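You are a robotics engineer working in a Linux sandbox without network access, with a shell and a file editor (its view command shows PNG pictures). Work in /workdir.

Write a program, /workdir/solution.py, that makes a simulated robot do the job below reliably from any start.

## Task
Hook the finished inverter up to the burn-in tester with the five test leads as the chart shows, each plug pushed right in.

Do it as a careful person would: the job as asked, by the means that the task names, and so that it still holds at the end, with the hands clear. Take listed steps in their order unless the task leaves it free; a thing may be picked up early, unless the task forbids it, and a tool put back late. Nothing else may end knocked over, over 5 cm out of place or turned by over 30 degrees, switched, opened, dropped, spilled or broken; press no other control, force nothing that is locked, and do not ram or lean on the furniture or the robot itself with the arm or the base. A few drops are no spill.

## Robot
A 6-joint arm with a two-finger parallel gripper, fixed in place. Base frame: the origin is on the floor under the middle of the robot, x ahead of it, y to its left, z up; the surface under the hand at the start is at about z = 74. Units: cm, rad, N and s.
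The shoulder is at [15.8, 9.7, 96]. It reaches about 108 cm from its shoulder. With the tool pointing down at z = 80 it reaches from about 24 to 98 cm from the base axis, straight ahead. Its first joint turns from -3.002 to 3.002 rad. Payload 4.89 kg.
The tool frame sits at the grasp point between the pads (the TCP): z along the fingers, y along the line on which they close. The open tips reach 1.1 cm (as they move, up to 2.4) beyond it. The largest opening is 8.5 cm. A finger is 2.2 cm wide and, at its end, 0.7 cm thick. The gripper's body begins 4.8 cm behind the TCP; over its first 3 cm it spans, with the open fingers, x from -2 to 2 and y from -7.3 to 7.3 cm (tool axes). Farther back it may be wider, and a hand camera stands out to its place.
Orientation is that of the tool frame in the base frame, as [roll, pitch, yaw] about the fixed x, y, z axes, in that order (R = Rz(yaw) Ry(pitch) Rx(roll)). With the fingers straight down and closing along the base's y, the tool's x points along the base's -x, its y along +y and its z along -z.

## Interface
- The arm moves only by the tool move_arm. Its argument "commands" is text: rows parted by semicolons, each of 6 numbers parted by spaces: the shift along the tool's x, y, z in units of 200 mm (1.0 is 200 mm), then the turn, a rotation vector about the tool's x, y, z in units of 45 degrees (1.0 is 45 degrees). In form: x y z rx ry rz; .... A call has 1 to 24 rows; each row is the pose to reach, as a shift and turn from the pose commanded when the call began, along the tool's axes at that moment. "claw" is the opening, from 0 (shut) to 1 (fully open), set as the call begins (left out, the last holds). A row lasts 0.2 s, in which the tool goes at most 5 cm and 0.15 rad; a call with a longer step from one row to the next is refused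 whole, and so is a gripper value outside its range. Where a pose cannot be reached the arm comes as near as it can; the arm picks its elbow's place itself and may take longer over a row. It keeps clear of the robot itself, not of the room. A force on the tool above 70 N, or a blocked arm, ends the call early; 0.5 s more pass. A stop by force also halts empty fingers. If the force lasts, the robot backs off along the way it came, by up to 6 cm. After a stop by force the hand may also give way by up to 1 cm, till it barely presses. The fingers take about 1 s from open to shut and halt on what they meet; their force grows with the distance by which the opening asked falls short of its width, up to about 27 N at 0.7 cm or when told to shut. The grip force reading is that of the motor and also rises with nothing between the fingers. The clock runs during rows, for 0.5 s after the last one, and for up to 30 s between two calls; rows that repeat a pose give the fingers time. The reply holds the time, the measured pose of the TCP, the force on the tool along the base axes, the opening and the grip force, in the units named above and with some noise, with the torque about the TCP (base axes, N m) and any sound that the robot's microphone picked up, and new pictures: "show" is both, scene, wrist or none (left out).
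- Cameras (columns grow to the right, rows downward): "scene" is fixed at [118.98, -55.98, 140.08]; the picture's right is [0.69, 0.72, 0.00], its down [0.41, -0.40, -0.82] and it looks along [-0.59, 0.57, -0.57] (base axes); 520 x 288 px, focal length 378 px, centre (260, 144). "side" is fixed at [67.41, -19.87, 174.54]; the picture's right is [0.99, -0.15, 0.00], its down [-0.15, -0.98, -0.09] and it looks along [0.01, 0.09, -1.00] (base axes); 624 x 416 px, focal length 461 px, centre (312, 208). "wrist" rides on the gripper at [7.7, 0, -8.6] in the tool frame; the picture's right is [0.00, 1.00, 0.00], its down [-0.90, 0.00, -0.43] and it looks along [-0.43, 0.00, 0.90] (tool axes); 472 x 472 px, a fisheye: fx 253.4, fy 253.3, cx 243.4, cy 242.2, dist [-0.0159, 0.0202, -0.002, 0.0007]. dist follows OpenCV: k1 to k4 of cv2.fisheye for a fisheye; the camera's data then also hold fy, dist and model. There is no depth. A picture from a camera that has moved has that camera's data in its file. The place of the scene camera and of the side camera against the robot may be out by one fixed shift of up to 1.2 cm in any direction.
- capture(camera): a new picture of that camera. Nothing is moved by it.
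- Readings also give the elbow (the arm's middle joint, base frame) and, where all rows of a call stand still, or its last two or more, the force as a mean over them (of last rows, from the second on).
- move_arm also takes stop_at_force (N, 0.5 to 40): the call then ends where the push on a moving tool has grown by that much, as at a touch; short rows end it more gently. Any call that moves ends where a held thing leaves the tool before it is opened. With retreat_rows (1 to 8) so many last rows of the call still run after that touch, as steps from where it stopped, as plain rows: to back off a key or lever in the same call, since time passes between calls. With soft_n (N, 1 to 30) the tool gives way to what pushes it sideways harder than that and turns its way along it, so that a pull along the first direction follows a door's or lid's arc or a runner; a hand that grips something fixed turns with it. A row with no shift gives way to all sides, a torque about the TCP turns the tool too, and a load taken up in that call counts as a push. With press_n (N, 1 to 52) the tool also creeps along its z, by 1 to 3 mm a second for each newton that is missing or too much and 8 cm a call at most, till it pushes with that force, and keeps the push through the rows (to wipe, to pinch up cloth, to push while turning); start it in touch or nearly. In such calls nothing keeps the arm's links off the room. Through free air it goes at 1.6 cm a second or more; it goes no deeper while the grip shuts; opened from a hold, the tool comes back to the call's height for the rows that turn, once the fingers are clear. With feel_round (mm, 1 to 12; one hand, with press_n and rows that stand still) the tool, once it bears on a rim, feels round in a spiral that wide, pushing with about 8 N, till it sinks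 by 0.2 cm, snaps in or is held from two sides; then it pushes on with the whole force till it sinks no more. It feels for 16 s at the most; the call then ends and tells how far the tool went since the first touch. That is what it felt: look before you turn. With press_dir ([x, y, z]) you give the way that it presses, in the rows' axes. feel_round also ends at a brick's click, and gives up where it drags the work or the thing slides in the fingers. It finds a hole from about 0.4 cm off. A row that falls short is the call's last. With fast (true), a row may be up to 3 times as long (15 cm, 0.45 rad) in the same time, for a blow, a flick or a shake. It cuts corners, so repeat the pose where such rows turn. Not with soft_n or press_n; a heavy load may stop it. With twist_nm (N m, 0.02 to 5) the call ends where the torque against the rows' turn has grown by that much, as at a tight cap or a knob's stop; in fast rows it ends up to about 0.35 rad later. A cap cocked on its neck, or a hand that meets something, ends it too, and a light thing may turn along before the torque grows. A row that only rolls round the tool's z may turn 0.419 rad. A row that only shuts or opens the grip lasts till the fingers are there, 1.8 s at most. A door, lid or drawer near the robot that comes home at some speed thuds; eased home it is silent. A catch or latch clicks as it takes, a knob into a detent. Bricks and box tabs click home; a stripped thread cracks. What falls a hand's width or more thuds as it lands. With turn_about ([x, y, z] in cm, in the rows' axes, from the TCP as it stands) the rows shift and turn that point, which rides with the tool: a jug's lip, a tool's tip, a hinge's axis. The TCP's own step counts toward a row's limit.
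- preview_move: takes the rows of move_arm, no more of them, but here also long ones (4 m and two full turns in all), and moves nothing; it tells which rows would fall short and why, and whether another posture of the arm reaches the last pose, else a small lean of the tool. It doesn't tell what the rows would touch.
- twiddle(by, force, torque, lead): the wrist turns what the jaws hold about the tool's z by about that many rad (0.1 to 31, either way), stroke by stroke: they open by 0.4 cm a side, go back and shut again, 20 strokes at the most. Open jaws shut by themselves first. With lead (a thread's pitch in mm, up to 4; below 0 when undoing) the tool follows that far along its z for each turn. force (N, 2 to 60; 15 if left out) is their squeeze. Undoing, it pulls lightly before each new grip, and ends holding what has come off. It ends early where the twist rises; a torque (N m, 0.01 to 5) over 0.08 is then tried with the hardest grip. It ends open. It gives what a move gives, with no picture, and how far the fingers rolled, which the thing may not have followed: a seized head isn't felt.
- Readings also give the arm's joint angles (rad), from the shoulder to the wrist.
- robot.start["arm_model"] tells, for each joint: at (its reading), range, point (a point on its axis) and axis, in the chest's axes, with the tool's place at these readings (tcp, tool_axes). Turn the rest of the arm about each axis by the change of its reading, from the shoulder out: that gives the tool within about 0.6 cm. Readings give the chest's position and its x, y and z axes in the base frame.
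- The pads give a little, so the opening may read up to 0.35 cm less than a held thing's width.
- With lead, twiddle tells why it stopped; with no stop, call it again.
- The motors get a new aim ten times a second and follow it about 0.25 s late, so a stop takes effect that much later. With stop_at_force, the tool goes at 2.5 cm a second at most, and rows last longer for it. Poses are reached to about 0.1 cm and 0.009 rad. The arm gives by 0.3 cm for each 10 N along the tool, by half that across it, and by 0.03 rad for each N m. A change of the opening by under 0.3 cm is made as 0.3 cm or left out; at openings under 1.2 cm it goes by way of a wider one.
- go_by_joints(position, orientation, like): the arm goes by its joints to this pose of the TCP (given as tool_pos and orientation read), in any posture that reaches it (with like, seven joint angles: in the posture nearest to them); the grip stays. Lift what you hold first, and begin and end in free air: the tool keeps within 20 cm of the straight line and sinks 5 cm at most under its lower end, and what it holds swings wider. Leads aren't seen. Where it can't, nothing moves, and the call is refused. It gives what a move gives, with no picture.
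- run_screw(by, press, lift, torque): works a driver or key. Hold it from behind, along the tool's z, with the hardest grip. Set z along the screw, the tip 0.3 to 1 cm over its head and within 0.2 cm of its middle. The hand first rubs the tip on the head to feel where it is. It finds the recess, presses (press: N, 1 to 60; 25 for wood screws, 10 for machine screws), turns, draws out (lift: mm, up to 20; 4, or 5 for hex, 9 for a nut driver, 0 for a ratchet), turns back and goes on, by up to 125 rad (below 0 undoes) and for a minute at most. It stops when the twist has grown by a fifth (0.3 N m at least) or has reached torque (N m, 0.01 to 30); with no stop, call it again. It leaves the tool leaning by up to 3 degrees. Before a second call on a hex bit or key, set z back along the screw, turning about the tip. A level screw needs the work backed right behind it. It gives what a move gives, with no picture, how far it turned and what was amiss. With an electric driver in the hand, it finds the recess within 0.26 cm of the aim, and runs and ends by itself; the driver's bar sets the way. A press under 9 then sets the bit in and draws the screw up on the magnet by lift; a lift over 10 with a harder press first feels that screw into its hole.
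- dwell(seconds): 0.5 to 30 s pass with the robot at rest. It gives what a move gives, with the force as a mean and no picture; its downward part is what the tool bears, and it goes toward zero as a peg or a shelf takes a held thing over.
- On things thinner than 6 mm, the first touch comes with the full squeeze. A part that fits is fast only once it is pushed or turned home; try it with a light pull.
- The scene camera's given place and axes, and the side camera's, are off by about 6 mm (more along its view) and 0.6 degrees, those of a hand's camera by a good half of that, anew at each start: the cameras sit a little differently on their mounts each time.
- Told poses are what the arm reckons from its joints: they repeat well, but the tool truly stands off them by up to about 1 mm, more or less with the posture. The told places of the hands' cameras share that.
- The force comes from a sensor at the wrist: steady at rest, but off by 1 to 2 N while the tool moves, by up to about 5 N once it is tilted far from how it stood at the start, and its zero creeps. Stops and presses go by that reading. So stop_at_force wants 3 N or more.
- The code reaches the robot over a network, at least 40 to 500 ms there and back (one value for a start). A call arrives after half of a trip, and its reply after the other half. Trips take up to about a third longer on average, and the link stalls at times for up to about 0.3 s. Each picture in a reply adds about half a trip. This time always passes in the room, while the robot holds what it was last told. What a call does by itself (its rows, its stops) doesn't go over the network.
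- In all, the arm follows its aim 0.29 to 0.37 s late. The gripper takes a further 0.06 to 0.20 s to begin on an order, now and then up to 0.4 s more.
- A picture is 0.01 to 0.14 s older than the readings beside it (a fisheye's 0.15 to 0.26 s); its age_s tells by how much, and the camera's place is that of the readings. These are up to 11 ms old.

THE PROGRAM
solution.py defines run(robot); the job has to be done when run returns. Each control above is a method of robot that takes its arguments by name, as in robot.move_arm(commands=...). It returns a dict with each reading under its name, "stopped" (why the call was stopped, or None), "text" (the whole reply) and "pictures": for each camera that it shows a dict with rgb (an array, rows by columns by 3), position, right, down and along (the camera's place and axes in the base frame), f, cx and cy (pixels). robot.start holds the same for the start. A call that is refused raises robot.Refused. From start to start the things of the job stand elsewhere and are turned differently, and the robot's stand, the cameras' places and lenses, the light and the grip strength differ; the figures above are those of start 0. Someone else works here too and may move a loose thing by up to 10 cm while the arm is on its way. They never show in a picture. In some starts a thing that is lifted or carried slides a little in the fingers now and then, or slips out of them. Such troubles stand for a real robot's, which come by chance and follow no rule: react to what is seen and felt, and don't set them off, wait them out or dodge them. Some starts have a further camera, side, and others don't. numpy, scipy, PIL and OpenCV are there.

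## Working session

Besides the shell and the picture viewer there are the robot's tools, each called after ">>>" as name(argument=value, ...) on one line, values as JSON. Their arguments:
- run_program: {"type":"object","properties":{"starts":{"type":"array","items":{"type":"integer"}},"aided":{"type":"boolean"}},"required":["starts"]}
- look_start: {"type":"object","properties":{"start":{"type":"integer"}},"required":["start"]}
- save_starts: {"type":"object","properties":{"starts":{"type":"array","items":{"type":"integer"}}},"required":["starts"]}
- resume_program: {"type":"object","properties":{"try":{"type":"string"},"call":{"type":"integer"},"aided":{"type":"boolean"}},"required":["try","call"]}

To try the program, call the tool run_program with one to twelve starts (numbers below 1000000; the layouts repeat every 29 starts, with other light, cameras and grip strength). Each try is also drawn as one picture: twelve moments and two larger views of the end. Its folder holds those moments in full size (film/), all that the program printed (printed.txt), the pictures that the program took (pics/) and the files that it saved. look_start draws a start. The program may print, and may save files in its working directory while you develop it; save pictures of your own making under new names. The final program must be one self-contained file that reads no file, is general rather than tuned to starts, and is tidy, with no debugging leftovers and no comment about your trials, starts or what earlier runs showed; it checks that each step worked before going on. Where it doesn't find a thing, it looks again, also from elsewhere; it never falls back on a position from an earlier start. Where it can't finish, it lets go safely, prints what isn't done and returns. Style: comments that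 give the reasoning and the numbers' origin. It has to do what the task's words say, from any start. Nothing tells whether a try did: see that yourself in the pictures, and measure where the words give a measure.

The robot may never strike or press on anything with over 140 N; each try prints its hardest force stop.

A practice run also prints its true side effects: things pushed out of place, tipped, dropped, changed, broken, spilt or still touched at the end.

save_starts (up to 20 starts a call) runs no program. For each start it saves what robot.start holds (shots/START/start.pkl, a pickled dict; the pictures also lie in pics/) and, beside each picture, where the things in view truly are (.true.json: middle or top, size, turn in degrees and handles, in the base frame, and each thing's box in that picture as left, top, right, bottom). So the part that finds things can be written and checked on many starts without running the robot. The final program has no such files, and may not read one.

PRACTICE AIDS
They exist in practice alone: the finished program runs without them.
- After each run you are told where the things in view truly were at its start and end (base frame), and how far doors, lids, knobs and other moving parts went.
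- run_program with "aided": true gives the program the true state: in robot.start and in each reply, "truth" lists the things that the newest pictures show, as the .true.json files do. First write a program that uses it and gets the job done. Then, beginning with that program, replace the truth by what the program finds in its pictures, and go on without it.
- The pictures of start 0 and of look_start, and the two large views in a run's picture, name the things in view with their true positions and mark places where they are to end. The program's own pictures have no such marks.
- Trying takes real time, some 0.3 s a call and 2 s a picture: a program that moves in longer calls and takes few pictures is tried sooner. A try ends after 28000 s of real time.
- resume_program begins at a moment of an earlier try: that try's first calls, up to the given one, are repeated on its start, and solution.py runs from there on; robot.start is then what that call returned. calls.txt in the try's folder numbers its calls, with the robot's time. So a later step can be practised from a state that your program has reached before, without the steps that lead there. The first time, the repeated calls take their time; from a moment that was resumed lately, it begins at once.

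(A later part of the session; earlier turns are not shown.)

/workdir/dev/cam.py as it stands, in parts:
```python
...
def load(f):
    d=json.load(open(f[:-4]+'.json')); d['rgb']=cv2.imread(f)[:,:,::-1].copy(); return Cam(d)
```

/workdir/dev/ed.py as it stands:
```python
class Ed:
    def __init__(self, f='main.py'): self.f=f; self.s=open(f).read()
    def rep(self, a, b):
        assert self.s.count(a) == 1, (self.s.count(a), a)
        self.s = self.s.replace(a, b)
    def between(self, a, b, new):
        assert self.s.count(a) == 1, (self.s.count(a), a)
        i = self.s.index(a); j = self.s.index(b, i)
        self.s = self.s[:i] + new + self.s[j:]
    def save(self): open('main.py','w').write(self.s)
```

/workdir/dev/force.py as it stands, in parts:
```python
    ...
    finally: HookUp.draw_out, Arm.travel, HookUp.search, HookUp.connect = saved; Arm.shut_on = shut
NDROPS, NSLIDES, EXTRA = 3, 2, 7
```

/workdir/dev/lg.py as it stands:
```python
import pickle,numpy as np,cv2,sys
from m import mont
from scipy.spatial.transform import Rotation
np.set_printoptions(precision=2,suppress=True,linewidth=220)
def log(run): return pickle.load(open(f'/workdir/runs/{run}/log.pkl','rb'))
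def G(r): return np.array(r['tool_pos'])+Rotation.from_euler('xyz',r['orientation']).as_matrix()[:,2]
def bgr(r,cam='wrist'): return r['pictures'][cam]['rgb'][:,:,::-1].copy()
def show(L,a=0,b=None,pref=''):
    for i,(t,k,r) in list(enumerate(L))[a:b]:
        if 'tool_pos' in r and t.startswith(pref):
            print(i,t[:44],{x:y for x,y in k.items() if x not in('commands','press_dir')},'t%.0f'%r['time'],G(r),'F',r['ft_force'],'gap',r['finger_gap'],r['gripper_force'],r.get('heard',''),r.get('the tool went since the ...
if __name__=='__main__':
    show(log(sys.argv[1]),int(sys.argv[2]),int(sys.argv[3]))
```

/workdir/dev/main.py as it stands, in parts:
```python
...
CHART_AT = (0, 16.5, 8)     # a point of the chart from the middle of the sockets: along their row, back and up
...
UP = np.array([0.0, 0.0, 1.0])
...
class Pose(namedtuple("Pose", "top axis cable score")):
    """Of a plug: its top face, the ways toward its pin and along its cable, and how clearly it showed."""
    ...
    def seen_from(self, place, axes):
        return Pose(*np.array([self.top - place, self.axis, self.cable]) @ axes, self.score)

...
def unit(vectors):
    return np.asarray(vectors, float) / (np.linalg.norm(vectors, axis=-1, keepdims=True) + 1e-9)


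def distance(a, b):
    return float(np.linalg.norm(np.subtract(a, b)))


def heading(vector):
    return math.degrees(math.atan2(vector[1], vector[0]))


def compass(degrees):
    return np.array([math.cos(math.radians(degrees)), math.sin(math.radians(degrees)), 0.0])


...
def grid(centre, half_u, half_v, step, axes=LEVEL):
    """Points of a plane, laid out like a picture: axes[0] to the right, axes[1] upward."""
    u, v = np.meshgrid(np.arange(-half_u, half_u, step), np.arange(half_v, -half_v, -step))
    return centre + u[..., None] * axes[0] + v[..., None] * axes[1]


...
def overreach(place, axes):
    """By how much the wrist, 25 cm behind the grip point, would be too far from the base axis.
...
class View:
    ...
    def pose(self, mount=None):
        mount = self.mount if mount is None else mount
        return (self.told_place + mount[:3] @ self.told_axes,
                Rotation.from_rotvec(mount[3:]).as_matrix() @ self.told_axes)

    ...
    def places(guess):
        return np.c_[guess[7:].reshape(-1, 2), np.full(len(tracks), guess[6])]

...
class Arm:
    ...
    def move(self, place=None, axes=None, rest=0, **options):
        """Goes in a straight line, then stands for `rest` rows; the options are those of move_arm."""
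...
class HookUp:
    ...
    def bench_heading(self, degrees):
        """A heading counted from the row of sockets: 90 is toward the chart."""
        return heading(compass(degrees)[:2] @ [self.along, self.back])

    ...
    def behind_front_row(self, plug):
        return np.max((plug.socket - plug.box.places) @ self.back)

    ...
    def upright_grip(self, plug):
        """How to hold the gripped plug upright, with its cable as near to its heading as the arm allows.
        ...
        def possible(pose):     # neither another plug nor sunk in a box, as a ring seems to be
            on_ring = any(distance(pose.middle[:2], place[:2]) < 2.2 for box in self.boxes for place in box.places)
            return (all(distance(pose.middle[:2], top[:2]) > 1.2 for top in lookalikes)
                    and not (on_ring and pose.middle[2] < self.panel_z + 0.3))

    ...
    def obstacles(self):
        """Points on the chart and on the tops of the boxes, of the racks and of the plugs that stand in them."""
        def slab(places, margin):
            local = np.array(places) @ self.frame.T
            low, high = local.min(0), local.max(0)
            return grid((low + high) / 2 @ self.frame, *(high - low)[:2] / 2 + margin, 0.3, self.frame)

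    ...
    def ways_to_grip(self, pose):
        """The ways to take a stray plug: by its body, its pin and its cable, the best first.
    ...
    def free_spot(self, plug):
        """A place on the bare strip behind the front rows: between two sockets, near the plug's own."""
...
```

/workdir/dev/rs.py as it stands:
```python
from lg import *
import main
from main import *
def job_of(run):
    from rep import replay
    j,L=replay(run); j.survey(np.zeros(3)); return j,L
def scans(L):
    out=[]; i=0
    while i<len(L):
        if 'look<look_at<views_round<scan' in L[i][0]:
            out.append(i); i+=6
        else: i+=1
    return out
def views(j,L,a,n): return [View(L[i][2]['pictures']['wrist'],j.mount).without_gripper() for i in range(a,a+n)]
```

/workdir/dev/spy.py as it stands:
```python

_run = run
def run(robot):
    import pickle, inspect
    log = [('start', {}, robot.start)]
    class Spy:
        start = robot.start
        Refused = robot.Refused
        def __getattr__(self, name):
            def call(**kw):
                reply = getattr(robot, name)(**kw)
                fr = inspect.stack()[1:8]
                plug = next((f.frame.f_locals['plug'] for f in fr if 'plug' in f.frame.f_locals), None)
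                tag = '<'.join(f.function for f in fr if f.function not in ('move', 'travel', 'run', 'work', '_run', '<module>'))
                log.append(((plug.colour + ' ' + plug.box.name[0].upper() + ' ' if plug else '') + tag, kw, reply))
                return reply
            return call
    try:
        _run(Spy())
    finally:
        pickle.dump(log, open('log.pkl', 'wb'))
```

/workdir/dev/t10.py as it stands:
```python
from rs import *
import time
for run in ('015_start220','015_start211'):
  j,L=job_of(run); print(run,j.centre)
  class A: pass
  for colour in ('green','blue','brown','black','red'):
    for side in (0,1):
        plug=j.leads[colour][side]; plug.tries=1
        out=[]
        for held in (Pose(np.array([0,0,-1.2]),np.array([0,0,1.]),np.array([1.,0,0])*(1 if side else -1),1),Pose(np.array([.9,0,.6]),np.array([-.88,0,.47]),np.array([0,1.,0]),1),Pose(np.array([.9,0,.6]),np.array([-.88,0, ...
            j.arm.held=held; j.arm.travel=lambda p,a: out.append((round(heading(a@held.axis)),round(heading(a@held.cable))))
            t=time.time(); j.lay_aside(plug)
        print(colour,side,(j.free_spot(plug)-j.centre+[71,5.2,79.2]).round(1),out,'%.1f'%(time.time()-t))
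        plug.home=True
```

View /workdir/view/a.png

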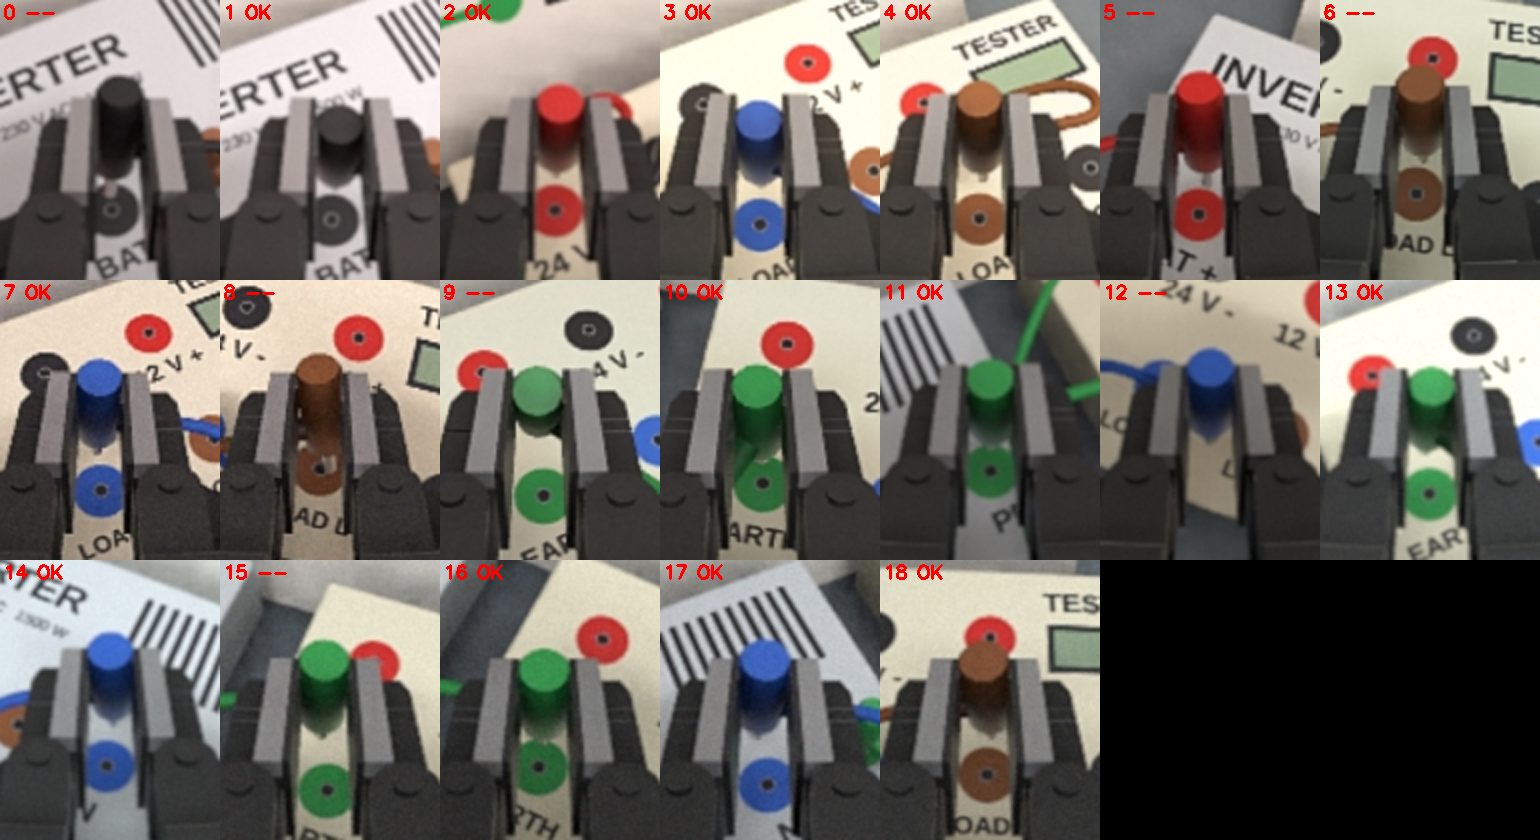

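```bash
cd /workdir/dev; cat > e2.py <<'E'
from ed import Ed
e=Ed()
e.between('def overreach(','def within_reach','''def overreach(place, axes):
    """By how much the arm is too short to come down on that pose from 8 cm up; the sizes are its model's.

    The wrist is 25.2 cm behind the grip point and 13.4 cm beside the arm's plane. In that plane a link of
    10 cm, square to the tool, joins it to the long links. Of their 83.7 cm, one is kept in hand.
    """
    wrist = place + 8 * UP - 25.2 * axes[:, 2] - SHOULDER
    outward = compass(heading(wrist) - math.degrees(math.asin(min(13.4 / np.hypot(*wrist[:2]), 1))))
    link = 10 * unit([-axes[2, 2], axes[:, 2] @ outward])
    return max(distance([wrist @ outward, wrist[2]], link) - 82.7, 0)


''')
e.rep('''ROW_SHIFT, ROW_TURN =''','''SHOULDER = (6, 0, 96)   # on the first joint's axis, by the arm's model
ROW_SHIFT, ROW_TURN =''')
e.rep('''        self.move(place, axes, **options)
        if self.stopped:
            raise''','''        self.move(place, axes, **options)
        if axes is not None and "out of reach" in self.reply["text"]:       # nearer the base there is room to turn
            inward = -8 * compass(heading(place))
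            self.move(self.place + inward)
            self.move(place + inward, axes)
            self.move(place, axes, **options)
        if self.stopped:
            raise''')
e.rep('''        def possible(pose):     # neither another plug nor sunk in a box, as a ring seems to be
''','''        def possible(pose):     # not another plug, not a dot on the chart, not sunk in a box as a ring seems to be
''')
e.rep('''                    and not (on_ring''','''                    and (pose.middle - self.centre) @ self.back < 9.5
                    and not (on_ring''')
e.rep('grid(self.centre - 9 * self.back + z * UP, 38, 23, 0.4','grid(self.centre - 11 * self.back + z * UP, 38, 21, 0.4')
e.rep('''        def slab(places, margin):''','''        def slab(places, *margins):''')
e.rep('*(high - low)[:2] / 2 + margin, 0.3','*(high - low)[:2] / 2 + margins, 0.3')
e.rep('''        parts = [grid(self.centre + CHART_AT @ self.frame, 25, 20, 1.0, self.chart_axes),
                 slab([place for box in self.boxes for place in box.places], 4.0)]
''','''        parts = [grid(self.centre + CHART_AT @ self.frame, 25, 20, 1.0, self.chart_axes)]
        # Both boxes are 14 cm deep, with their front rows 4 cm from the edge.
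        parts += [slab(self.front_row(box) + 3 * self.back, 3.2, 7.0) for box in self.boxes]
''')
e.rep('''    def behind_front_row(self, plug):
        return np.max((plug.socket - plug.box.places) @ self.back)

''','''    def front_row(self, box):
        row = box.places[box.places @ self.back < np.min(box.places @ self.back) + 2]
        return row[np.argsort(row @ self.along)]

''')
e.rep('slant = 55 if self.behind_front_row(plug) > 4 else 22','slant = 55 if (plug.socket - self.front_row(plug.box)[0]) @ self.back > 4 else 22')
e.rep('''        points = np.r_[self.obstacles(), sleeve + np.linspace(1.0, 2.4, 6)[:, None] * pose.cable]
''','''        # A finger that so much as grazes the sleeve skews the plug or hooks it, so the sleeve gets a margin.
        points = np.r_[self.obstacles(), np.linspace(pose.top, pose.tip, 12),
                       sleeve + np.linspace(1.0, 2.4, 6)[:, None] * pose.cable + 0.8 * UP - 0.3 * pose.axis]
''')
e.rep('for depth in (1.3, 0.7, 4.4)]','for depth in (1.3, 0.8, 4.4)]')
e.rep('''for out in (2.1, 3.2)]
''','''for out in (2.1, 3.2)]
        spots += [(pose.middle, self.bench_heading(yaw), False) for yaw in (0, 90)]     # square to the boxes
''')
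e.between('    def free_spot(','        # It takes 4.5 cm for a plug','''    def free_spot(self, plug):
        """A place on the bare strip behind the front rows: between two sockets, near the plug's own."""
        spots = [(a + b) / 2 + 4.7 * self.back for row in map(self.front_row, self.boxes) for a, b in zip(row, row[1:])
                 if min(distance((a + b) / 2, end) for end in row[[0, -1]]) > 2.4]      # else it may roll off
''')
e.save()
E
python e2.py; cat > t14.py <<'E'
from rs import *
import glob
V=[]
for p in sorted(glob.glob('/workdir/runs/017*/log.pkl')):
    L=pickle.load(open(p,'rb'))
    for i,(t,k,r) in enumerate(L):
        if 'joint angles' in r:
            R=Rotation.from_euler('xyz',r['orientation']).as_matrix(); q=r['joint angles'][3]
            if q<0.3: V.append(overreach(G(r)-8*UP,R)+82.7-math.sqrt(44.5**2+39.2**2+2*44.5*39.2*math.cos(q)))
            if 'out of reach' in r['text'] and any(w in t for w in('survey','scan','sight_in','draw_out','close_up')): print(p[14:26],i,t[:40],r['text'].split('out of reach')[1][:110])
print(np.percentile(V,[0,5,50,95,100]))
j,L=job_of('017_start220')
for c in ('brown','black'):
  plug=j.leads[c][1]
  for side in (1,-1):
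    j.arm.held=Pose(np.array([.9,0,.6]),np.array([-.88,0,.47]),np.array([0,side,0]),1)
    g=j.upright_grip(plug); print(c,side,heading(-g.axes[:,0]),overreach(plug.socket-g.tip,g.axes))
for h in (0,-30,100,150):
  for side in (1,-1):
    a=compass(h); p=Pose(j.free_spot(j.leads['brown'][1])+.65*UP-1.6*a,a,side*np.cross(UP,a),.5)
    print(h,side,[(tuple(int(x) for x in w.drawbacks),round(p.seen_from(w.place,w.axes).lean),round((w.place+1.4*w.axes[:,2]-p.top)@a,1)) for w in j.ways_to_grip(p)][:4])
E
python t14.py
```

```text
[-1.   -1.   -0.97 -0.39 -0.14]
brown 1 -114.87288094909576 0
brown -1 -94.87288099154881 0
black 1 -114.87288094909576 0
black -1 -79.87288102338863 0
0 1 [((0, 0, 0, 0), -62, np.float64(0.8)), ((0, 0, 1, 0), -90, np.float64(4.4)), ((0, 0, 1, 0), -90, np.float64(2.3)), ((0, 0, 1, 0), -90, np.float64(2.3))]
0 -1 [((0, 0, 0, 0), -62, np.float64(0.8)), ((0, 0, 1, 0), -90, np.float64(4.4)), ((0, 0, 1, 0), -90, np.float64(2.3)), ((0, 0, 1, 0), -90, np.float64(2.3))]
-30 1 [((0, 0, 0, 0), -62, np.float64(0.8)), ((0, 0, 1, 0), -90, np.float64(4.4)), ((0, 0, 1, 0), -90, np.float64(2.3)), ((0, 0, 1, 0), -90, np.float64(2.3))]
-30 -1 [((0, 0, 0, 0), -62, np.float64(0.8)), ((0, 0, 1, 0), -90, np.float64(4.4)), ((0, 0, 1, 0), -90, np.float64(2.3)), ((0, 0, 1, 0), -90, np.float64(2.3))]
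100 1 [((0, 0, 0, 1), -62, np.float64(0.8)), ((0, 0, 1, 0), 90, np.float64(4.4)), ((0, 0, 1, 0), 90, np.float64(2.3)), ((0, 0, 1, 0), 90, np.float64(2.3))]
100 -1 [((0, 0, 0, 1), -62, np.float64(0.8)), ((0, 0, 1, 0), 90, np.float64(4.4)), ((0, 0, 1, 0), 90, np.float64(2.3)), ((0, 0, 1, 0), 90, np.float64(2.3))]
150 1 [((0, 0, 1, 0), 77, np.float64(0.8)), ((0, 0, 1, 0), 90, np.float64(4.4)), ((0, 0, 1, 0), 90, np.float64(2.3)), ((0, 0, 1, 0), 90, np.float64(2.3))]
150 -1 [((0, 0, 1, 0), 90, np.float64(0.8)), ((0, 0, 1, 0), 90, np.float64(4.4)), ((0, 0, 1, 0), 90, np.float64(2.3)), ((0, 0, 1, 0), 90, np.float64(2.3))]
```

```bash
cd /workdir/dev; cat > e3.py <<'E'
from ed import Ed
e=Ed()
e.rep("Of their 83.7 cm, one is kept in hand.","Of their 81.7 cm, 0.7 are kept in hand.")
e.rep("link) - 82.7, 0)","link) - 81.0, 0)")
e.save()
E
python e3.py; sed -i 's/82.7-math.sqrt(44.5\*\*2+39.2\*\*2+2\*44.5\*39.2/81-math.sqrt(42.5**2+39.2**2+2*42.5*39.2/' t14.py; python t14.py | cut -c1-120; python t10.py | head -11
```

```text
[-0.15 -0.04 -0.    0.03  0.14]
brown 1 -114.87288094909576 0
brown -1 -94.87288099154881 0
black 1 -114.87288094909576 0
black -1 -84.87288101277537 0
0 1 [((0, 0, 0, 0), -62, np.float64(0.8)), ((0, 0, 1, 0), -90, np.float64(4.4)), ((0, 0, 1, 0), -90, np.float64(2.3)), (
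0 -1 [((0, 0, 0, 0), -62, np.float64(0.8)), ((0, 0, 1, 0), -90, np.float64(4.4)), ((0, 0, 1, 0), -90, np.float64(2.3)), 
-30 1 [((0, 0, 0, 0), -62, np.float64(0.8)), ((0, 0, 1, 0), -90, np.float64(4.4)), ((0, 0, 1, 0), -90, np.float64(2.3)),
-30 -1 [((0, 0, 0, 0), -62, np.float64(0.8)), ((0, 0, 1, 0), -90, np.float64(4.4)), ((0, 0, 1, 0), -90, np.float64(2.3))
100 1 [((0, 0, 0, 1), -62, np.float64(0.8)), ((0, 0, 1, 0), 90, np.float64(4.4)), ((0, 0, 1, 0), 90, np.float64(2.3)), (
100 -1 [((0, 0, 0, 1), -62, np.float64(0.8)), ((0, 0, 1, 0), 90, np.float64(4.4)), ((0, 0, 1, 0), 90, np.float64(2.3)), 
150 1 [((0, 0, 1, 0), 80, np.float64(0.8)), ((0, 0, 1, 0), 90, np.float64(4.4)), ((0, 0, 1, 0), 90, np.float64(2.3)), ((
150 -1 [((0, 0, 1, 0), 90, np.float64(0.8)), ((0, 0, 1, 0), 90, np.float64(4.4)), ((0, 0, 1, 0), 90, np.float64(2.3)), (
015_start220 [80.91  5.18 79.09]
green 0 [77.2  8.3 79.2] [(30, -60), (100, -170), (20, -70)] 0.8
green 1 [77.2  8.3 79.2] [(-10, -100), (100, -170), (-20, -110)] 0.8
blue 0 [58.4  8.4 79.2] [(30, -60), (140, -130), (20, -70)] 0.8
blue 1 [77.2  8.3 79.2] [(-10, -100), (100, -170), (-20, -110)] 0.8
brown 0 [58.4  8.4 79.2] [(30, -60), (140, -130), (20, -70)] 0.8
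brown 1 [82.6  8.3 79.2] [(-10, -100), (80, 170), (-20, -110)] 0.8
black 0 [54.2  8.4 79.2] [(30, -60), (140, -130), (20, -70)] 0.8
black 1 [77.2  8.3 79.2] [(110, -160), (100, -170), (-20, -110)] 0.8
red 0 [54.2  8.4 79.2] [(10, -80), (140, -130), (20, -70)] 0.8
red 1 [58.4  8.4 79.2] [(90, 180), (120, -150), (-20, -110)] 0.8
```

```bash
cd /workdir/dev; python - <<'E'
from ed import Ed
e=Ed()
e.rep("2 * distance(spot, plug.socket) + distance","3 * distance(spot, plug.socket) + distance")
e.save()
E
sed -i 's/NDROPS, NSLIDES, EXTRA = 3, 2, 7/NDROPS, NSLIDES, EXTRA = 3, 2, 9/' force.py; cat main.py force.py spy.py > ../solution.py
```

```text
(no output)
```

>>> run_program(starts=[213,215,220,222,223,224,227,228])

```text
start 213: the program ran to its end; ended at 697 s after 291 calls; force stops 0; side effects: none; picture: runs/018_start213/film.png
truly, at the start (base frame, cm): red test lead middle [74.0, -4.7, 75.1]; red plug middle [53.5, -4.8, 76.9], turned 0.0 degrees; red plug middle [94.5, -4.8, 76.9], turned 180.0 degrees; black test lead middle [74.0, -2.0, 75.0]; black plug middle [50.9, -2.1, 76.9], turned 0.0 degrees; black plug middle [97.1, -2.1, 76.9], turned 180.0 degrees; brown test lead middle [74.0, 0.7, 75.1]; brown plug middle [53.5, 0.6, 76.9], turned 0.0 degrees; brown plug middle [94.5, 0.6, 76.9], turned 180.0 degrees; blue test lead middle [74.0, 3.4, 75.0]; blue plug middle [50.9, 3.3, 76.9], turned 0.0 degrees; blue plug middle [97.1, 3.3, 76.9], turned 180.0 degrees; green test lead middle [74.0, 6.1, 75.1]; green plug middle [53.5, 6.0, 76.9], turned 0.0 degrees; green plug middle [94.5, 6.0, 76.9], turned 180.0 degrees
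truly, at the end (base frame, cm): red test lead middle [66.7, 8.5, 78.4]; red plug middle [52.9, 13.6, 79.9], turned -42.0 degrees; red plug middle [79.5, 19.8, 79.9], turned -144.0 degrees; black test lead middle [70.8, 7.1, 77.9]; black plug middle [57.1, 13.6, 79.9], turned -70.0 degrees; black plug middle [84.8, 19.8, 79.9], turned -143.0 degrees; brown test lead middle [76.0, 5.7, 77.3]; brown plug middle [61.3, 13.6, 79.9], turned -69.0 degrees; brown plug middle [90.2, 13.6, 79.9], turned -107.0 degrees; blue test lead middle [75.2, 4.1, 76.5]; blue plug middle [65.5, 13.6, 79.9], turned -28.0 degrees; blue plug middle [84.8, 13.6, 79.9], turned -107.0 degrees; green test lead middle [75.0, 11.7, 78.9]; green plug middle [69.7, 13.6, 79.9], turned -11.0 degrees; green plug middle [79.5, 13.6, 79.9], turned -108.0 degrees; finished inverter middle [60.5, 16.6, 76.6], turned 0.0 degrees
The green lead's plug for the inverter: FORCED DROP.
 found [48.6 -3.9 77.7] tilt 4 pin -8 sc 0.22
The green lead's plug for the inverter: it does not sit in its socket.
 found [68.3  2.9 80. ] tilt 80 pin 165 sc 0.49
 HOME 3
The blue lead's plug for the inverter: it does not sit in its socket.
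 found [61.   3.2 82.9] tilt 33 pin 7 sc 0.12
The blue lead's plug for the inverter: it is held awkwardly and is first laid on its box.
 found [59.5 10.2 79.8] tilt 90 pin -165 sc 0.57
 HOME 3
FORCED SLIDE 0.1 cm 5 deg
FORCED SLIDE 1.1 cm -5 deg
The red lead's plug for the inverter: it has slid in the fingers.
 found [51.3  8.  79.7] tilt 90 pin -155 sc 0.53
 HOME 2
ALL RECOVERED

start 215: the program ran to its end; ended at 573 s after 280 calls; force stops 1, the hardest at 78 N; side effects: none; picture: runs/018_start215/film.png
truly, at the start (base frame, cm): red test lead middle [74.0, -19.7, 75.1]; red plug middle [53.5, -19.8, 76.9], turned 0.0 degrees; red plug middle [94.5, -19.8, 76.9], turned 180.0 degrees; black test lead middle [74.0, -16.9, 75.0]; black plug middle [50.9, -17.1, 76.9], turned 0.0 degrees; black plug middle [97.1, -17.1, 76.9], turned 180.0 degrees; brown test lead middle [74.0, -14.3, 75.1]; brown plug middle [53.5, -14.4, 76.9], turned 0.0 degrees; brown plug middle [94.5, -14.4, 76.9], turned 180.0 degrees; blue test lead middle [74.0, -11.5, 75.0]; blue plug middle [50.9, -11.7, 76.9], turned 0.0 degrees; blue plug middle [97.1, -11.7, 76.9], turned -180.0 degrees; green test lead middle [74.0, -8.9, 75.1]; green plug middle [53.5, -9.0, 76.9], turned 0.0 degrees; green plug middle [94.5, -9.0, 76.9], turned 180.0 degrees; finished inverter middle [60.5, 1.6, 76.6], turned 0.0 degrees
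truly, at the end (base frame, cm): red test lead middle [67.5, -5.6, 77.3]; red plug middle [52.9, -1.4, 79.9], turned -26.0 degrees; red plug middle [79.5, 4.8, 79.9], turned -144.0 degrees; black test lead middle [72.5, -7.5, 77.7]; black plug middle [57.1, -1.4, 79.9], turned -58.0 degrees; black plug middle [84.8, 4.8, 79.9], turned -142.0 degrees; brown test lead middle [73.6, -8.3, 77.5]; brown plug middle [61.3, -1.4, 79.9], turned -70.0 degrees; brown plug middle [90.2, -1.4, 79.9], turned -162.0 degrees; blue test lead middle [72.2, -11.7, 76.9]; blue plug middle [65.5, -1.4, 79.9], turned -76.0 degrees; blue plug middle [84.8, -1.4, 79.9], turned -112.0 degrees; green test lead middle [74.3, -10.2, 76.4]; green plug middle [69.7, -1.4, 79.9], turned -75.0 degrees; green plug middle [79.5, -1.4, 79.9], turned -105.0 degrees; finished inverter middle [60.5, 1.6, 76.6], turned 0.0 degrees
FORCED SLIDE 0.2 cm -7 deg
The brown lead's plug for the tester: FORCED DROP.
 found [89.  -1.9 77.2] tilt 5 pin 158 sc 0.27
The brown lead's plug for the tester: it is held awkwardly and is first laid on its box.
 found [85.3  8.5 79.8] tilt 90 pin -11 sc 0.52
 HOME 3
FORCED SLIDE 1.1 cm 16 deg
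The red lead's plug for the inverter: it has slid in the fingers.
 found [58.8  7.5 79.9] tilt 90 pin 178 sc 0.63
The red lead's plug for the inverter: it gave way in the fingers.
 found [50.1  6.5 79.9] tilt 90 pin -146 sc 0.60
The red lead's plug for the inverter: it gave way in the fingers.
 found [50.7  6.7 79.8] tilt 90 pin -156 sc 0.60
 HOME 4
ALL RECOVERED

start 220: the program ran to its end; ended at 750 s after 338 calls; force stops 1, the hardest at 88 N; side effects: none; picture: runs/018_start220/film.png
truly, at the start (base frame, cm): red test lead middle [79.0, -14.7, 75.1]; red plug middle [58.5, -14.8, 76.9], turned 0.0 degrees; red plug middle [99.5, -14.8, 76.9], turned 180.0 degrees; black test lead middle [79.0, -11.9, 75.0]; black plug middle [55.9, -12.1, 76.9], turned 0.0 degrees; black plug middle [102.1, -12.1, 76.9], turned 180.0 degrees; brown test lead middle [79.0, -9.3, 75.1]; brown plug middle [58.5, -9.4, 76.9], turned 0.0 degrees; brown plug middle [99.5, -9.4, 76.9], turned 180.0 degrees; blue test lead middle [79.0, -6.5, 75.0]; blue plug middle [55.9, -6.7, 76.9], turned 0.0 degrees; blue plug middle [102.1, -6.7, 76.9], turned -180.0 degrees; green test lead middle [79.0, -3.9, 75.1]; green plug middle [58.5, -4.0, 76.9], turned 0.0 degrees; green plug middle [99.5, -4.0, 76.9], turned 180.0 degrees
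truly, at the end (base frame, cm): red test lead middle [79.0, -14.7, 75.1]; red plug middle [58.5, -14.8, 76.9], turned 0.0 degrees; red plug middle [99.5, -14.8, 76.9], turned 180.0 degrees; black test lead middle [74.7, -2.7, 77.8]; black plug middle [55.9, -12.1, 76.9], turned 4.0 degrees; black plug middle [85.6, 11.9, 80.0], turned -154.0 degrees; brown test lead middle [79.1, -3.0, 78.0]; brown plug middle [66.3, 3.6, 79.9], turned -69.0 degrees; brown plug middle [95.2, 3.6, 79.9], turned 172.0 degrees; blue test lead middle [81.3, -6.0, 76.5]; blue plug middle [70.5, 3.6, 79.9], turned -70.0 degrees; blue plug middle [89.8, 3.6, 79.9], turned -148.0 degrees; green test lead middle [79.4, -5.0, 76.4]; green plug middle [74.7, 3.6, 79.9], turned -76.0 degrees; green plug middle [84.5, 3.6, 79.9], turned -103.0 degrees; burn-in tester middle [92.5, 6.6, 76.6], turned 0.0 degrees
The blue lead's plug for the tester: it has slid in the fingers.
 found [80.6  8.6 79.8] tilt 90 pin 13 sc 0.59
 HOME 2
The brown lead's plug for the tester: FORCED DROP.
 found [85.9 -3.5 74.7] tilt 90 pin -61 sc 0.38
The brown lead's plug for the tester: it is held awkwardly and is first laid on its box.
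 found [82.8  8.6 79.8] tilt 90 pin -15 sc 0.53
The brown lead's plug for the tester: the arm was stopped on its way: stopped in row 2: the held thing left the tool; the commanded pose is now the measured one.
 found [82.5  8.8 79.8] tilt 90 pin -23 sc 0.55
The brown lead's plug for the tester: it is held awkwardly and is first laid on its box.
 found [82.6  8.4 79.8] tilt 90 pin -20 sc 0.59
The brown lead's plug for the tester: it gave way in the fingers.
 found [83.9  8.8 79.8] tilt 81 pin -30 sc 0.51
The brown lead's plug for the tester: the pin did not find the hole.
 found [82.9  7.4 79.9] tilt 90 pin -27 sc 0.60
The brown lead's plug for the tester: it does not sit in its socket.
 found [85.7  4.  81.8] tilt 1 pin -114 sc 0.13
 HOME 8
FORCED SLIDE 0.9 cm -8 deg
The black lead's plug for the tester: it has slid in the fingers.
 found [77.  10.7 80. ] tilt 90 pin 127 sc 0.59
The black lead's plug for the tester: the pin did not find the hole.
GAVE UP

start 222: the program ran to its end; ended at 562 s after 248 calls; force stops 0; side effects: none; picture: runs/018_start222/film.png
truly, at the start (base frame, cm): red test lead middle [74.0, -9.7, 75.1]; red plug middle [53.5, -9.8, 76.9], turned 0.0 degrees; red plug middle [94.5, -9.8, 76.9], turned 180.0 degrees; black test lead middle [74.0, -7.0, 75.0]; black plug middle [50.9, -7.1, 76.9], turned 0.0 degrees; black plug middle [97.1, -7.1, 76.9], turned 180.0 degrees; brown test lead middle [74.0, -4.3, 75.1]; brown plug middle [53.5, -4.4, 76.9], turned 0.0 degrees; brown plug middle [94.5, -4.4, 76.9], turned 180.0 degrees; blue test lead middle [74.0, -1.6, 75.0]; blue plug middle [50.9, -1.7, 76.9], turned 0.0 degrees; blue plug middle [97.1, -1.7, 76.9], turned 180.0 degrees; green test lead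 middle [74.0, 1.1, 75.1]; green plug middle [53.5, 1.0, 76.9], turned 0.0 degrees; green plug middle [94.5, 1.0, 76.9], turned 180.0 degrees; finished inverter middle [60.5, 11.6, 76.6], turned 0.0 degrees
truly, at the end (base frame, cm): red test lead middle [74.0, -9.7, 75.1]; red plug middle [53.5, -9.8, 76.9], turned 0.0 degrees; red plug middle [94.5, -9.8, 76.9], turned 180.0 degrees; black test lead middle [70.2, 6.0, 79.4]; black plug middle [51.0, -7.1, 76.9], turned 35.0 degrees; black plug middle [84.8, 14.8, 79.9], turned -32.0 degrees; brown test lead middle [74.3, 1.1, 77.3]; brown plug middle [61.3, 8.6, 79.9], turned -70.0 degrees; brown plug middle [90.2, 8.6, 79.9], turned -149.0 degrees; blue test lead middle [79.8, -0.1, 76.8]; blue plug middle [65.5, 8.6, 80.0], turned -70.0 degrees; blue plug middle [84.8, 8.6, 79.9], turned -33.0 degrees; green test lead middle [74.4, 0.1, 76.4]; green plug middle [69.7, 8.6, 79.9], turned -75.0 degrees; green plug middle [79.5, 8.6, 79.9], turned -105.0 degrees; burn-in tester middle [87.5, 11.6, 76.6], turned 0.0 degrees
The blue lead's plug for the tester: FORCED DROP.
 found [94.3 -8.1 77. ] tilt 90 pin 110 sc 0.51
The blue lead's plug for the tester: it is held awkwardly and is first laid on its box.
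 found [77.3  9.  80. ] tilt 90 pin -159 sc 0.58
 HOME 3
FORCED SLIDE 0.7 cm -17 deg
The brown lead's plug for the tester: the pin did not find the hole.
 found [84.4  7.8 80.3] tilt 70 pin -36 sc 0.45
The brown lead's plug for the tester: it does not sit in its socket.
 found [85.4  3.8 82.1] tilt 7 pin 5 sc 0.15
 HOME 3
FORCED SLIDE 0.5 cm -11 deg
The black lead's plug for the tester: the pin did not find the hole.
 found [77.6 10.7 80. ] tilt 90 pin 130 sc 0.58
 HOME 2
ALL RECOVERED

start 223: the program ran to its end; ended at 651 s after 266 calls; force stops 1, the hardest at 96 N; side effects: none; picture: runs/018_start223/film.png
truly, at the start (base frame, cm): red test lead middle [69.0, -9.7, 75.1]; red plug middle [48.5, -9.8, 76.9], turned 0.0 degrees; red plug middle [89.5, -9.8, 76.9], turned 180.0 degrees; black test lead middle [69.0, -6.9, 75.0]; black plug middle [45.9, -7.1, 76.9], turned 0.0 degrees; black plug middle [92.1, -7.1, 76.9], turned 180.0 degrees; brown test lead middle [69.0, -4.3, 75.1]; brown plug middle [48.5, -4.4, 76.9], turned 0.0 degrees; brown plug middle [89.5, -4.4, 76.9], turned 180.0 degrees; blue test lead middle [69.0, -1.5, 75.0]; blue plug middle [45.9, -1.7, 76.9], turned 0.0 degrees; blue plug middle [92.1, -1.7, 76.9], turned -180.0 degrees; green test lead middle [69.0, 1.1, 75.1]; green plug middle [48.5, 1.0, 76.9], turned 0.0 degrees; green plug middle [89.5, 1.0, 76.9], turned 180.0 degrees
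truly, at the end (base frame, cm): red test lead middle [69.0, -9.7, 75.1]; red plug middle [48.5, -9.8, 76.9], turned 0.0 degrees; red plug middle [89.5, -9.8, 76.9], turned 180.0 degrees; black test lead middle [67.1, 2.7, 80.1]; black plug middle [52.1, 8.6, 79.9], turned -31.0 degrees; black plug middle [79.8, 14.8, 79.9], turned -144.0 degrees; brown test lead middle [70.6, 1.0, 76.8]; brown plug middle [56.3, 8.6, 79.9], turned -70.0 degrees; brown plug middle [85.2, 8.6, 79.9], turned -115.0 degrees; blue test lead middle [68.1, -1.8, 76.7]; blue plug middle [60.5, 8.6, 80.0], turned -100.0 degrees; blue plug middle [79.8, 8.6, 79.9], turned -107.0 degrees; green test lead middle [73.4, 1.2, 76.9]; green plug middle [64.7, 8.6, 79.9], turned -70.0 degrees; green plug middle [74.5, 8.6, 79.9], turned -99.0 degrees; finished inverter middle [55.5, 11.6, 76.6], turned 0.0 degrees
FORCED SLIDE 0.7 cm -7 deg
The green lead's plug for the tester: the pin did not find the hole.
 found [76.6 10.  80.3] tilt 90 pin -137 sc 0.51
The green lead's plug for the tester: it gave way in the fingers.
 found [76.4  6.7 80.2] tilt 72 pin 21 sc 0.47
 HOME 3
FORCED SLIDE 1.1 cm 11 deg
The blue lead's plug for the inverter: it has slid in the fingers.
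 found [57.1  9.7 79.9] tilt 90 pin -11 sc 0.53
 HOME 2
The black lead's plug for the inverter: FORCED DROP.
 found [50.4 -6.2 76.8] tilt 90 pin -125 sc 0.37
The black lead's plug for the inverter: it is held awkwardly and is first laid on its box.
 found [54.1  8.4 79.8] tilt 90 pin -174 sc 0.74
 HOME 3
ALL RECOVERED

start 224: the program ran to its end; ended at 491 s after 210 calls; force stops 2, the hardest at 79 N; side effects: none; picture: runs/018_start224/film.png
truly, at the start (base frame, cm): red test lead middle [79.0, -9.7, 75.1]; red plug middle [58.5, -9.8, 76.9], turned 0.0 degrees; red plug middle [99.5, -9.8, 76.9], turned 180.0 degrees; black test lead middle [79.0, -6.9, 75.0]; black plug middle [55.9, -7.1, 76.9], turned 0.0 degrees; black plug middle [102.1, -7.1, 76.9], turned 180.0 degrees; brown test lead middle [79.0, -4.3, 75.1]; brown plug middle [58.5, -4.4, 76.9], turned 0.0 degrees; brown plug middle [99.5, -4.4, 76.9], turned 180.0 degrees; blue test lead middle [79.0, -1.5, 75.0]; blue plug middle [55.9, -1.7, 76.9], turned 0.0 degrees; blue plug middle [102.1, -1.7, 76.9], turned -180.0 degrees; green test lead middle [79.0, 1.1, 75.1]; green plug middle [58.5, 1.0, 76.9], turned 0.0 degrees; green plug middle [99.5, 1.0, 76.9], turned 180.0 degrees
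truly, at the end (base frame, cm): red test lead middle [79.0, -9.7, 75.1]; red plug middle [58.5, -9.8, 76.9], turned 0.0 degrees; red plug middle [99.5, -9.8, 76.9], turned 180.0 degrees; black test lead middle [73.7, 2.6, 78.2]; black plug middle [62.1, 8.6, 79.9], turned -97.0 degrees; black plug middle [89.8, 14.8, 79.9], turned -145.0 degrees; brown test lead middle [81.0, 0.4, 78.2]; brown plug middle [66.3, 8.6, 79.9], turned -70.0 degrees; brown plug middle [95.2, 8.6, 79.9], turned -104.0 degrees; blue test lead middle [80.1, 0.4, 77.2]; blue plug middle [70.5, 8.6, 79.9], turned -71.0 degrees; blue plug middle [89.8, 8.6, 79.9], turned 163.0 degrees; green test lead middle [77.7, 1.2, 77.4]; green plug middle [74.7, 8.6, 79.9], turned -17.0 degrees; green plug middle [84.5, 8.6, 79.9], turned -112.0 degrees; finished inverter middle [65.5, 11.6, 76.6], turned 0.0 degrees
FORCED SLIDE 0.4 cm -7 deg
The green lead's plug for the inverter: the pin did not find the hole.
 found [61.3 10.2 79.9] tilt 90 pin -148 sc 0.51
 HOME 2
The blue lead's plug for the tester: FORCED DROP.
 found [89.3  1.7 79.8] tilt 90 pin -53 sc 0.52
 HOME 2
FORCED SLIDE 1.2 cm -9 deg
The black lead's plug for the inverter: it has slid in the fingers.
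 found [54.6 10.2 79.8] tilt 90 pin 5 sc 0.67
 HOME 2
ALL RECOVERED

start 227: the program ran to its end; ended at 768 s after 344 calls; force stops 1, the hardest at 79 N; side effects: none; picture: runs/018_start227/film.png
truly, at the start (base frame, cm): red test lead middle [74.0, -4.7, 75.1]; red plug middle [53.5, -4.8, 76.9], turned 0.0 degrees; red plug middle [94.5, -4.8, 76.9], turned 180.0 degrees; black test lead middle [74.0, -2.0, 75.0]; black plug middle [50.9, -2.1, 76.9], turned 0.0 degrees; black plug middle [97.1, -2.1, 76.9], turned 180.0 degrees; brown test lead middle [74.0, 0.7, 75.1]; brown plug middle [53.5, 0.6, 76.9], turned 0.0 degrees; brown plug middle [94.5, 0.6, 76.9], turned 180.0 degrees; blue test lead middle [74.0, 3.4, 75.0]; blue plug middle [50.9, 3.3, 76.9], turned 0.0 degrees; blue plug middle [97.1, 3.3, 76.9], turned 180.0 degrees; green test lead middle [74.0, 6.1, 75.1]; green plug middle [53.5, 6.0, 76.9], turned 0.0 degrees; green plug middle [94.5, 6.0, 76.9], turned 180.0 degrees
truly, at the end (base frame, cm): red test lead middle [74.0, -4.7, 75.1]; red plug middle [53.5, -4.8, 76.9], turned 0.0 degrees; red plug middle [94.5, -4.8, 76.9], turned 180.0 degrees; black test lead middle [74.0, -2.0, 75.0]; black plug middle [50.9, -2.1, 76.9], turned 0.0 degrees; black plug middle [97.1, -2.1, 76.9], turned 180.0 degrees; brown test lead middle [74.0, 0.5, 75.1]; brown plug middle [53.5, 0.6, 76.9], turned 0.0 degrees; brown plug middle [94.5, 0.6, 76.9], turned 180.0 degrees; blue test lead middle [70.8, 9.0, 77.8]; blue plug middle [67.0, 17.0, 79.8], turned 76.0 degrees; blue plug middle [84.8, 13.6, 79.9], turned -114.0 degrees; green test lead middle [72.6, 6.0, 77.6]; green plug middle [69.7, 13.6, 79.9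], turned -13.0 degrees; green plug middle [79.5, 13.6, 79.9], turned -113.0 degrees; finished inverter middle [60.5, 16.6, 76.6], turned 0.0 degrees
Survey: the pictures of the sockets do not agree.
The green lead's plug for the inverter: FORCED DROP.
 found [48.5 -1.9 76.9] tilt 90 pin -86 sc 0.39
The green lead's plug for the inverter: it is held awkwardly and is first laid on its box.
 found [58.4  8.5 79.9] tilt 90 pin -153 sc 0.60
The green lead's plug for the inverter: it gave way in the fingers.
 found [66.8  9.5 79.9] tilt 78 pin -174 sc 0.48
The green lead's plug for the inverter: it gave way in the fingers.
 found [66.5  6.5 80.2] tilt 77 pin -175 sc 0.48
 HOME 5
FORCED SLIDE 0.5 cm -17 deg
The blue lead's plug for the inverter: it does not sit in its socket.
 found [61.8  3.6 80.1] tilt 81 pin -82 sc 0.13
The blue lead's plug for the inverter: the fingers could not get hold of it.
 found [61.8  3.6 80. ] tilt 80 pin -83 sc 0.13
The blue lead's plug for the inverter: the fingers could not get hold of it.
 found [61.8  3.6 80. ] tilt 90 pin 94 sc 0.13
The blue lead's plug for the inverter: it is held awkwardly and is first laid on its box.
 found [58.4  8.  79.9] tilt 90 pin 110 sc 0.36
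The blue lead's plug for the inverter: the pin did not find the hole.
 found [59.2  9.9 79.8] tilt 90 pin -24 sc 0.22
The blue lead's plug for the inverter: it gave way in the fingers.
GAVE UP

start 228: the program ran to its end; ended at 863 s after 379 calls; force stops 0; side effects: none; picture: runs/018_start228/film.png
truly, at the start (base frame, cm): red test lead middle [79.0, -9.7, 75.1]; red plug middle [58.5, -9.8, 76.9], turned 0.0 degrees; red plug middle [99.5, -9.8, 76.9], turned 180.0 degrees; black test lead middle [79.0, -7.0, 75.0]; black plug middle [55.9, -7.1, 76.9], turned 0.0 degrees; black plug middle [102.1, -7.1, 76.9], turned 180.0 degrees; brown test lead middle [79.0, -4.3, 75.1]; brown plug middle [58.5, -4.4, 76.9], turned 0.0 degrees; brown plug middle [99.5, -4.4, 76.9], turned 180.0 degrees; blue test lead middle [79.0, -1.6, 75.0]; blue plug middle [55.9, -1.7, 76.9], turned 0.0 degrees; blue plug middle [102.1, -1.7, 76.9], turned 180.0 degrees; green test lead middle [79.0, 1.1, 75.1]; green plug middle [58.5, 1.0, 76.9], turned 0.0 degrees; green plug middle [99.5, 1.0, 76.9], turned 180.0 degrees; finished inverter middle [65.5, 11.6, 76.6], turned 0.0 degrees
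truly, at the end (base frame, cm): red test lead middle [79.0, -9.7, 75.1]; red plug middle [58.5, -9.8, 76.9], turned 0.0 degrees; red plug middle [99.5, -9.8, 76.9], turned 180.0 degrees; black test lead middle [78.2, 6.9, 79.0]; black plug middle [62.1, 8.6, 79.9], turned -53.0 degrees; black plug middle [87.0, 15.7, 79.8], turned 52.0 degrees; brown test lead middle [81.1, 0.6, 77.5]; brown plug middle [66.3, 8.6, 79.9], turned -69.0 degrees; brown plug middle [95.2, 8.6, 79.9], turned -105.0 degrees; blue test lead middle [77.8, -0.3, 76.8]; blue plug middle [70.5, 8.6, 79.9], turned -21.0 degrees; blue plug middle [89.8, 8.6, 79.9], turned -115.0 degrees; green test lead middle [83.6, 2.8, 76.9]; green plug middle [74.7, 8.6, 79.9], turned -69.0 degrees; green plug middle [84.5, 8.6, 79.9], turned -110.0 degrees; burn-in tester middle [92.5, 11.6, 76.6], turned 0.0 degrees
FORCED SLIDE 1.1 cm -16 deg
The green lead's plug for the tester: it does not sit in its socket.
 found [75.9  3.6 80.4] tilt 78 pin -126 sc 0.42
The green lead's plug for the tester: it gave way in the fingers.
 found [76.2  8.2 80. ] tilt 90 pin -7 sc 0.33
 HOME 3
The blue lead's plug for the inverter: FORCED DROP.
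 found [46.3 -2.5 77. ] tilt 80 pin -93 sc 0.55
The blue lead's plug for the inverter: it is held awkwardly and is first laid on its box.
 found [58.8  8.1 80.1] tilt 90 pin -166 sc 0.59
The blue lead's plug for the inverter: it gave way in the fingers.
 found [62.3 10.9 79.9] tilt 90 pin -157 sc 0.52
The blue lead's plug for the inverter: the arm was stopped on its way: stopped in row 2: the held thing left the tool; the commanded pose is now the measured one.
 found [62.7 11.  79.9] tilt 90 pin -168 sc 0.56
 HOME 5
FORCED SLIDE 0.5 cm -12 deg
The black lead's plug for the tester: it has slid in the fingers.
 found [80.2 10.7 79.9] tilt 90 pin -4 sc 0.22
The black lead's plug for the tester: the fingers could not get hold of it.
 found [80.2 12.  79.9] tilt 90 pin 176 sc 0.46
The black lead's plug for the tester: it is held awkwardly and is first laid on its box.
 found [73.5 10.2 81.9] tilt 35 pin -6 sc 0.17
The black lead's plug for the tester: it is held awkwardly and is first laid on its box.
GAVE UP
```

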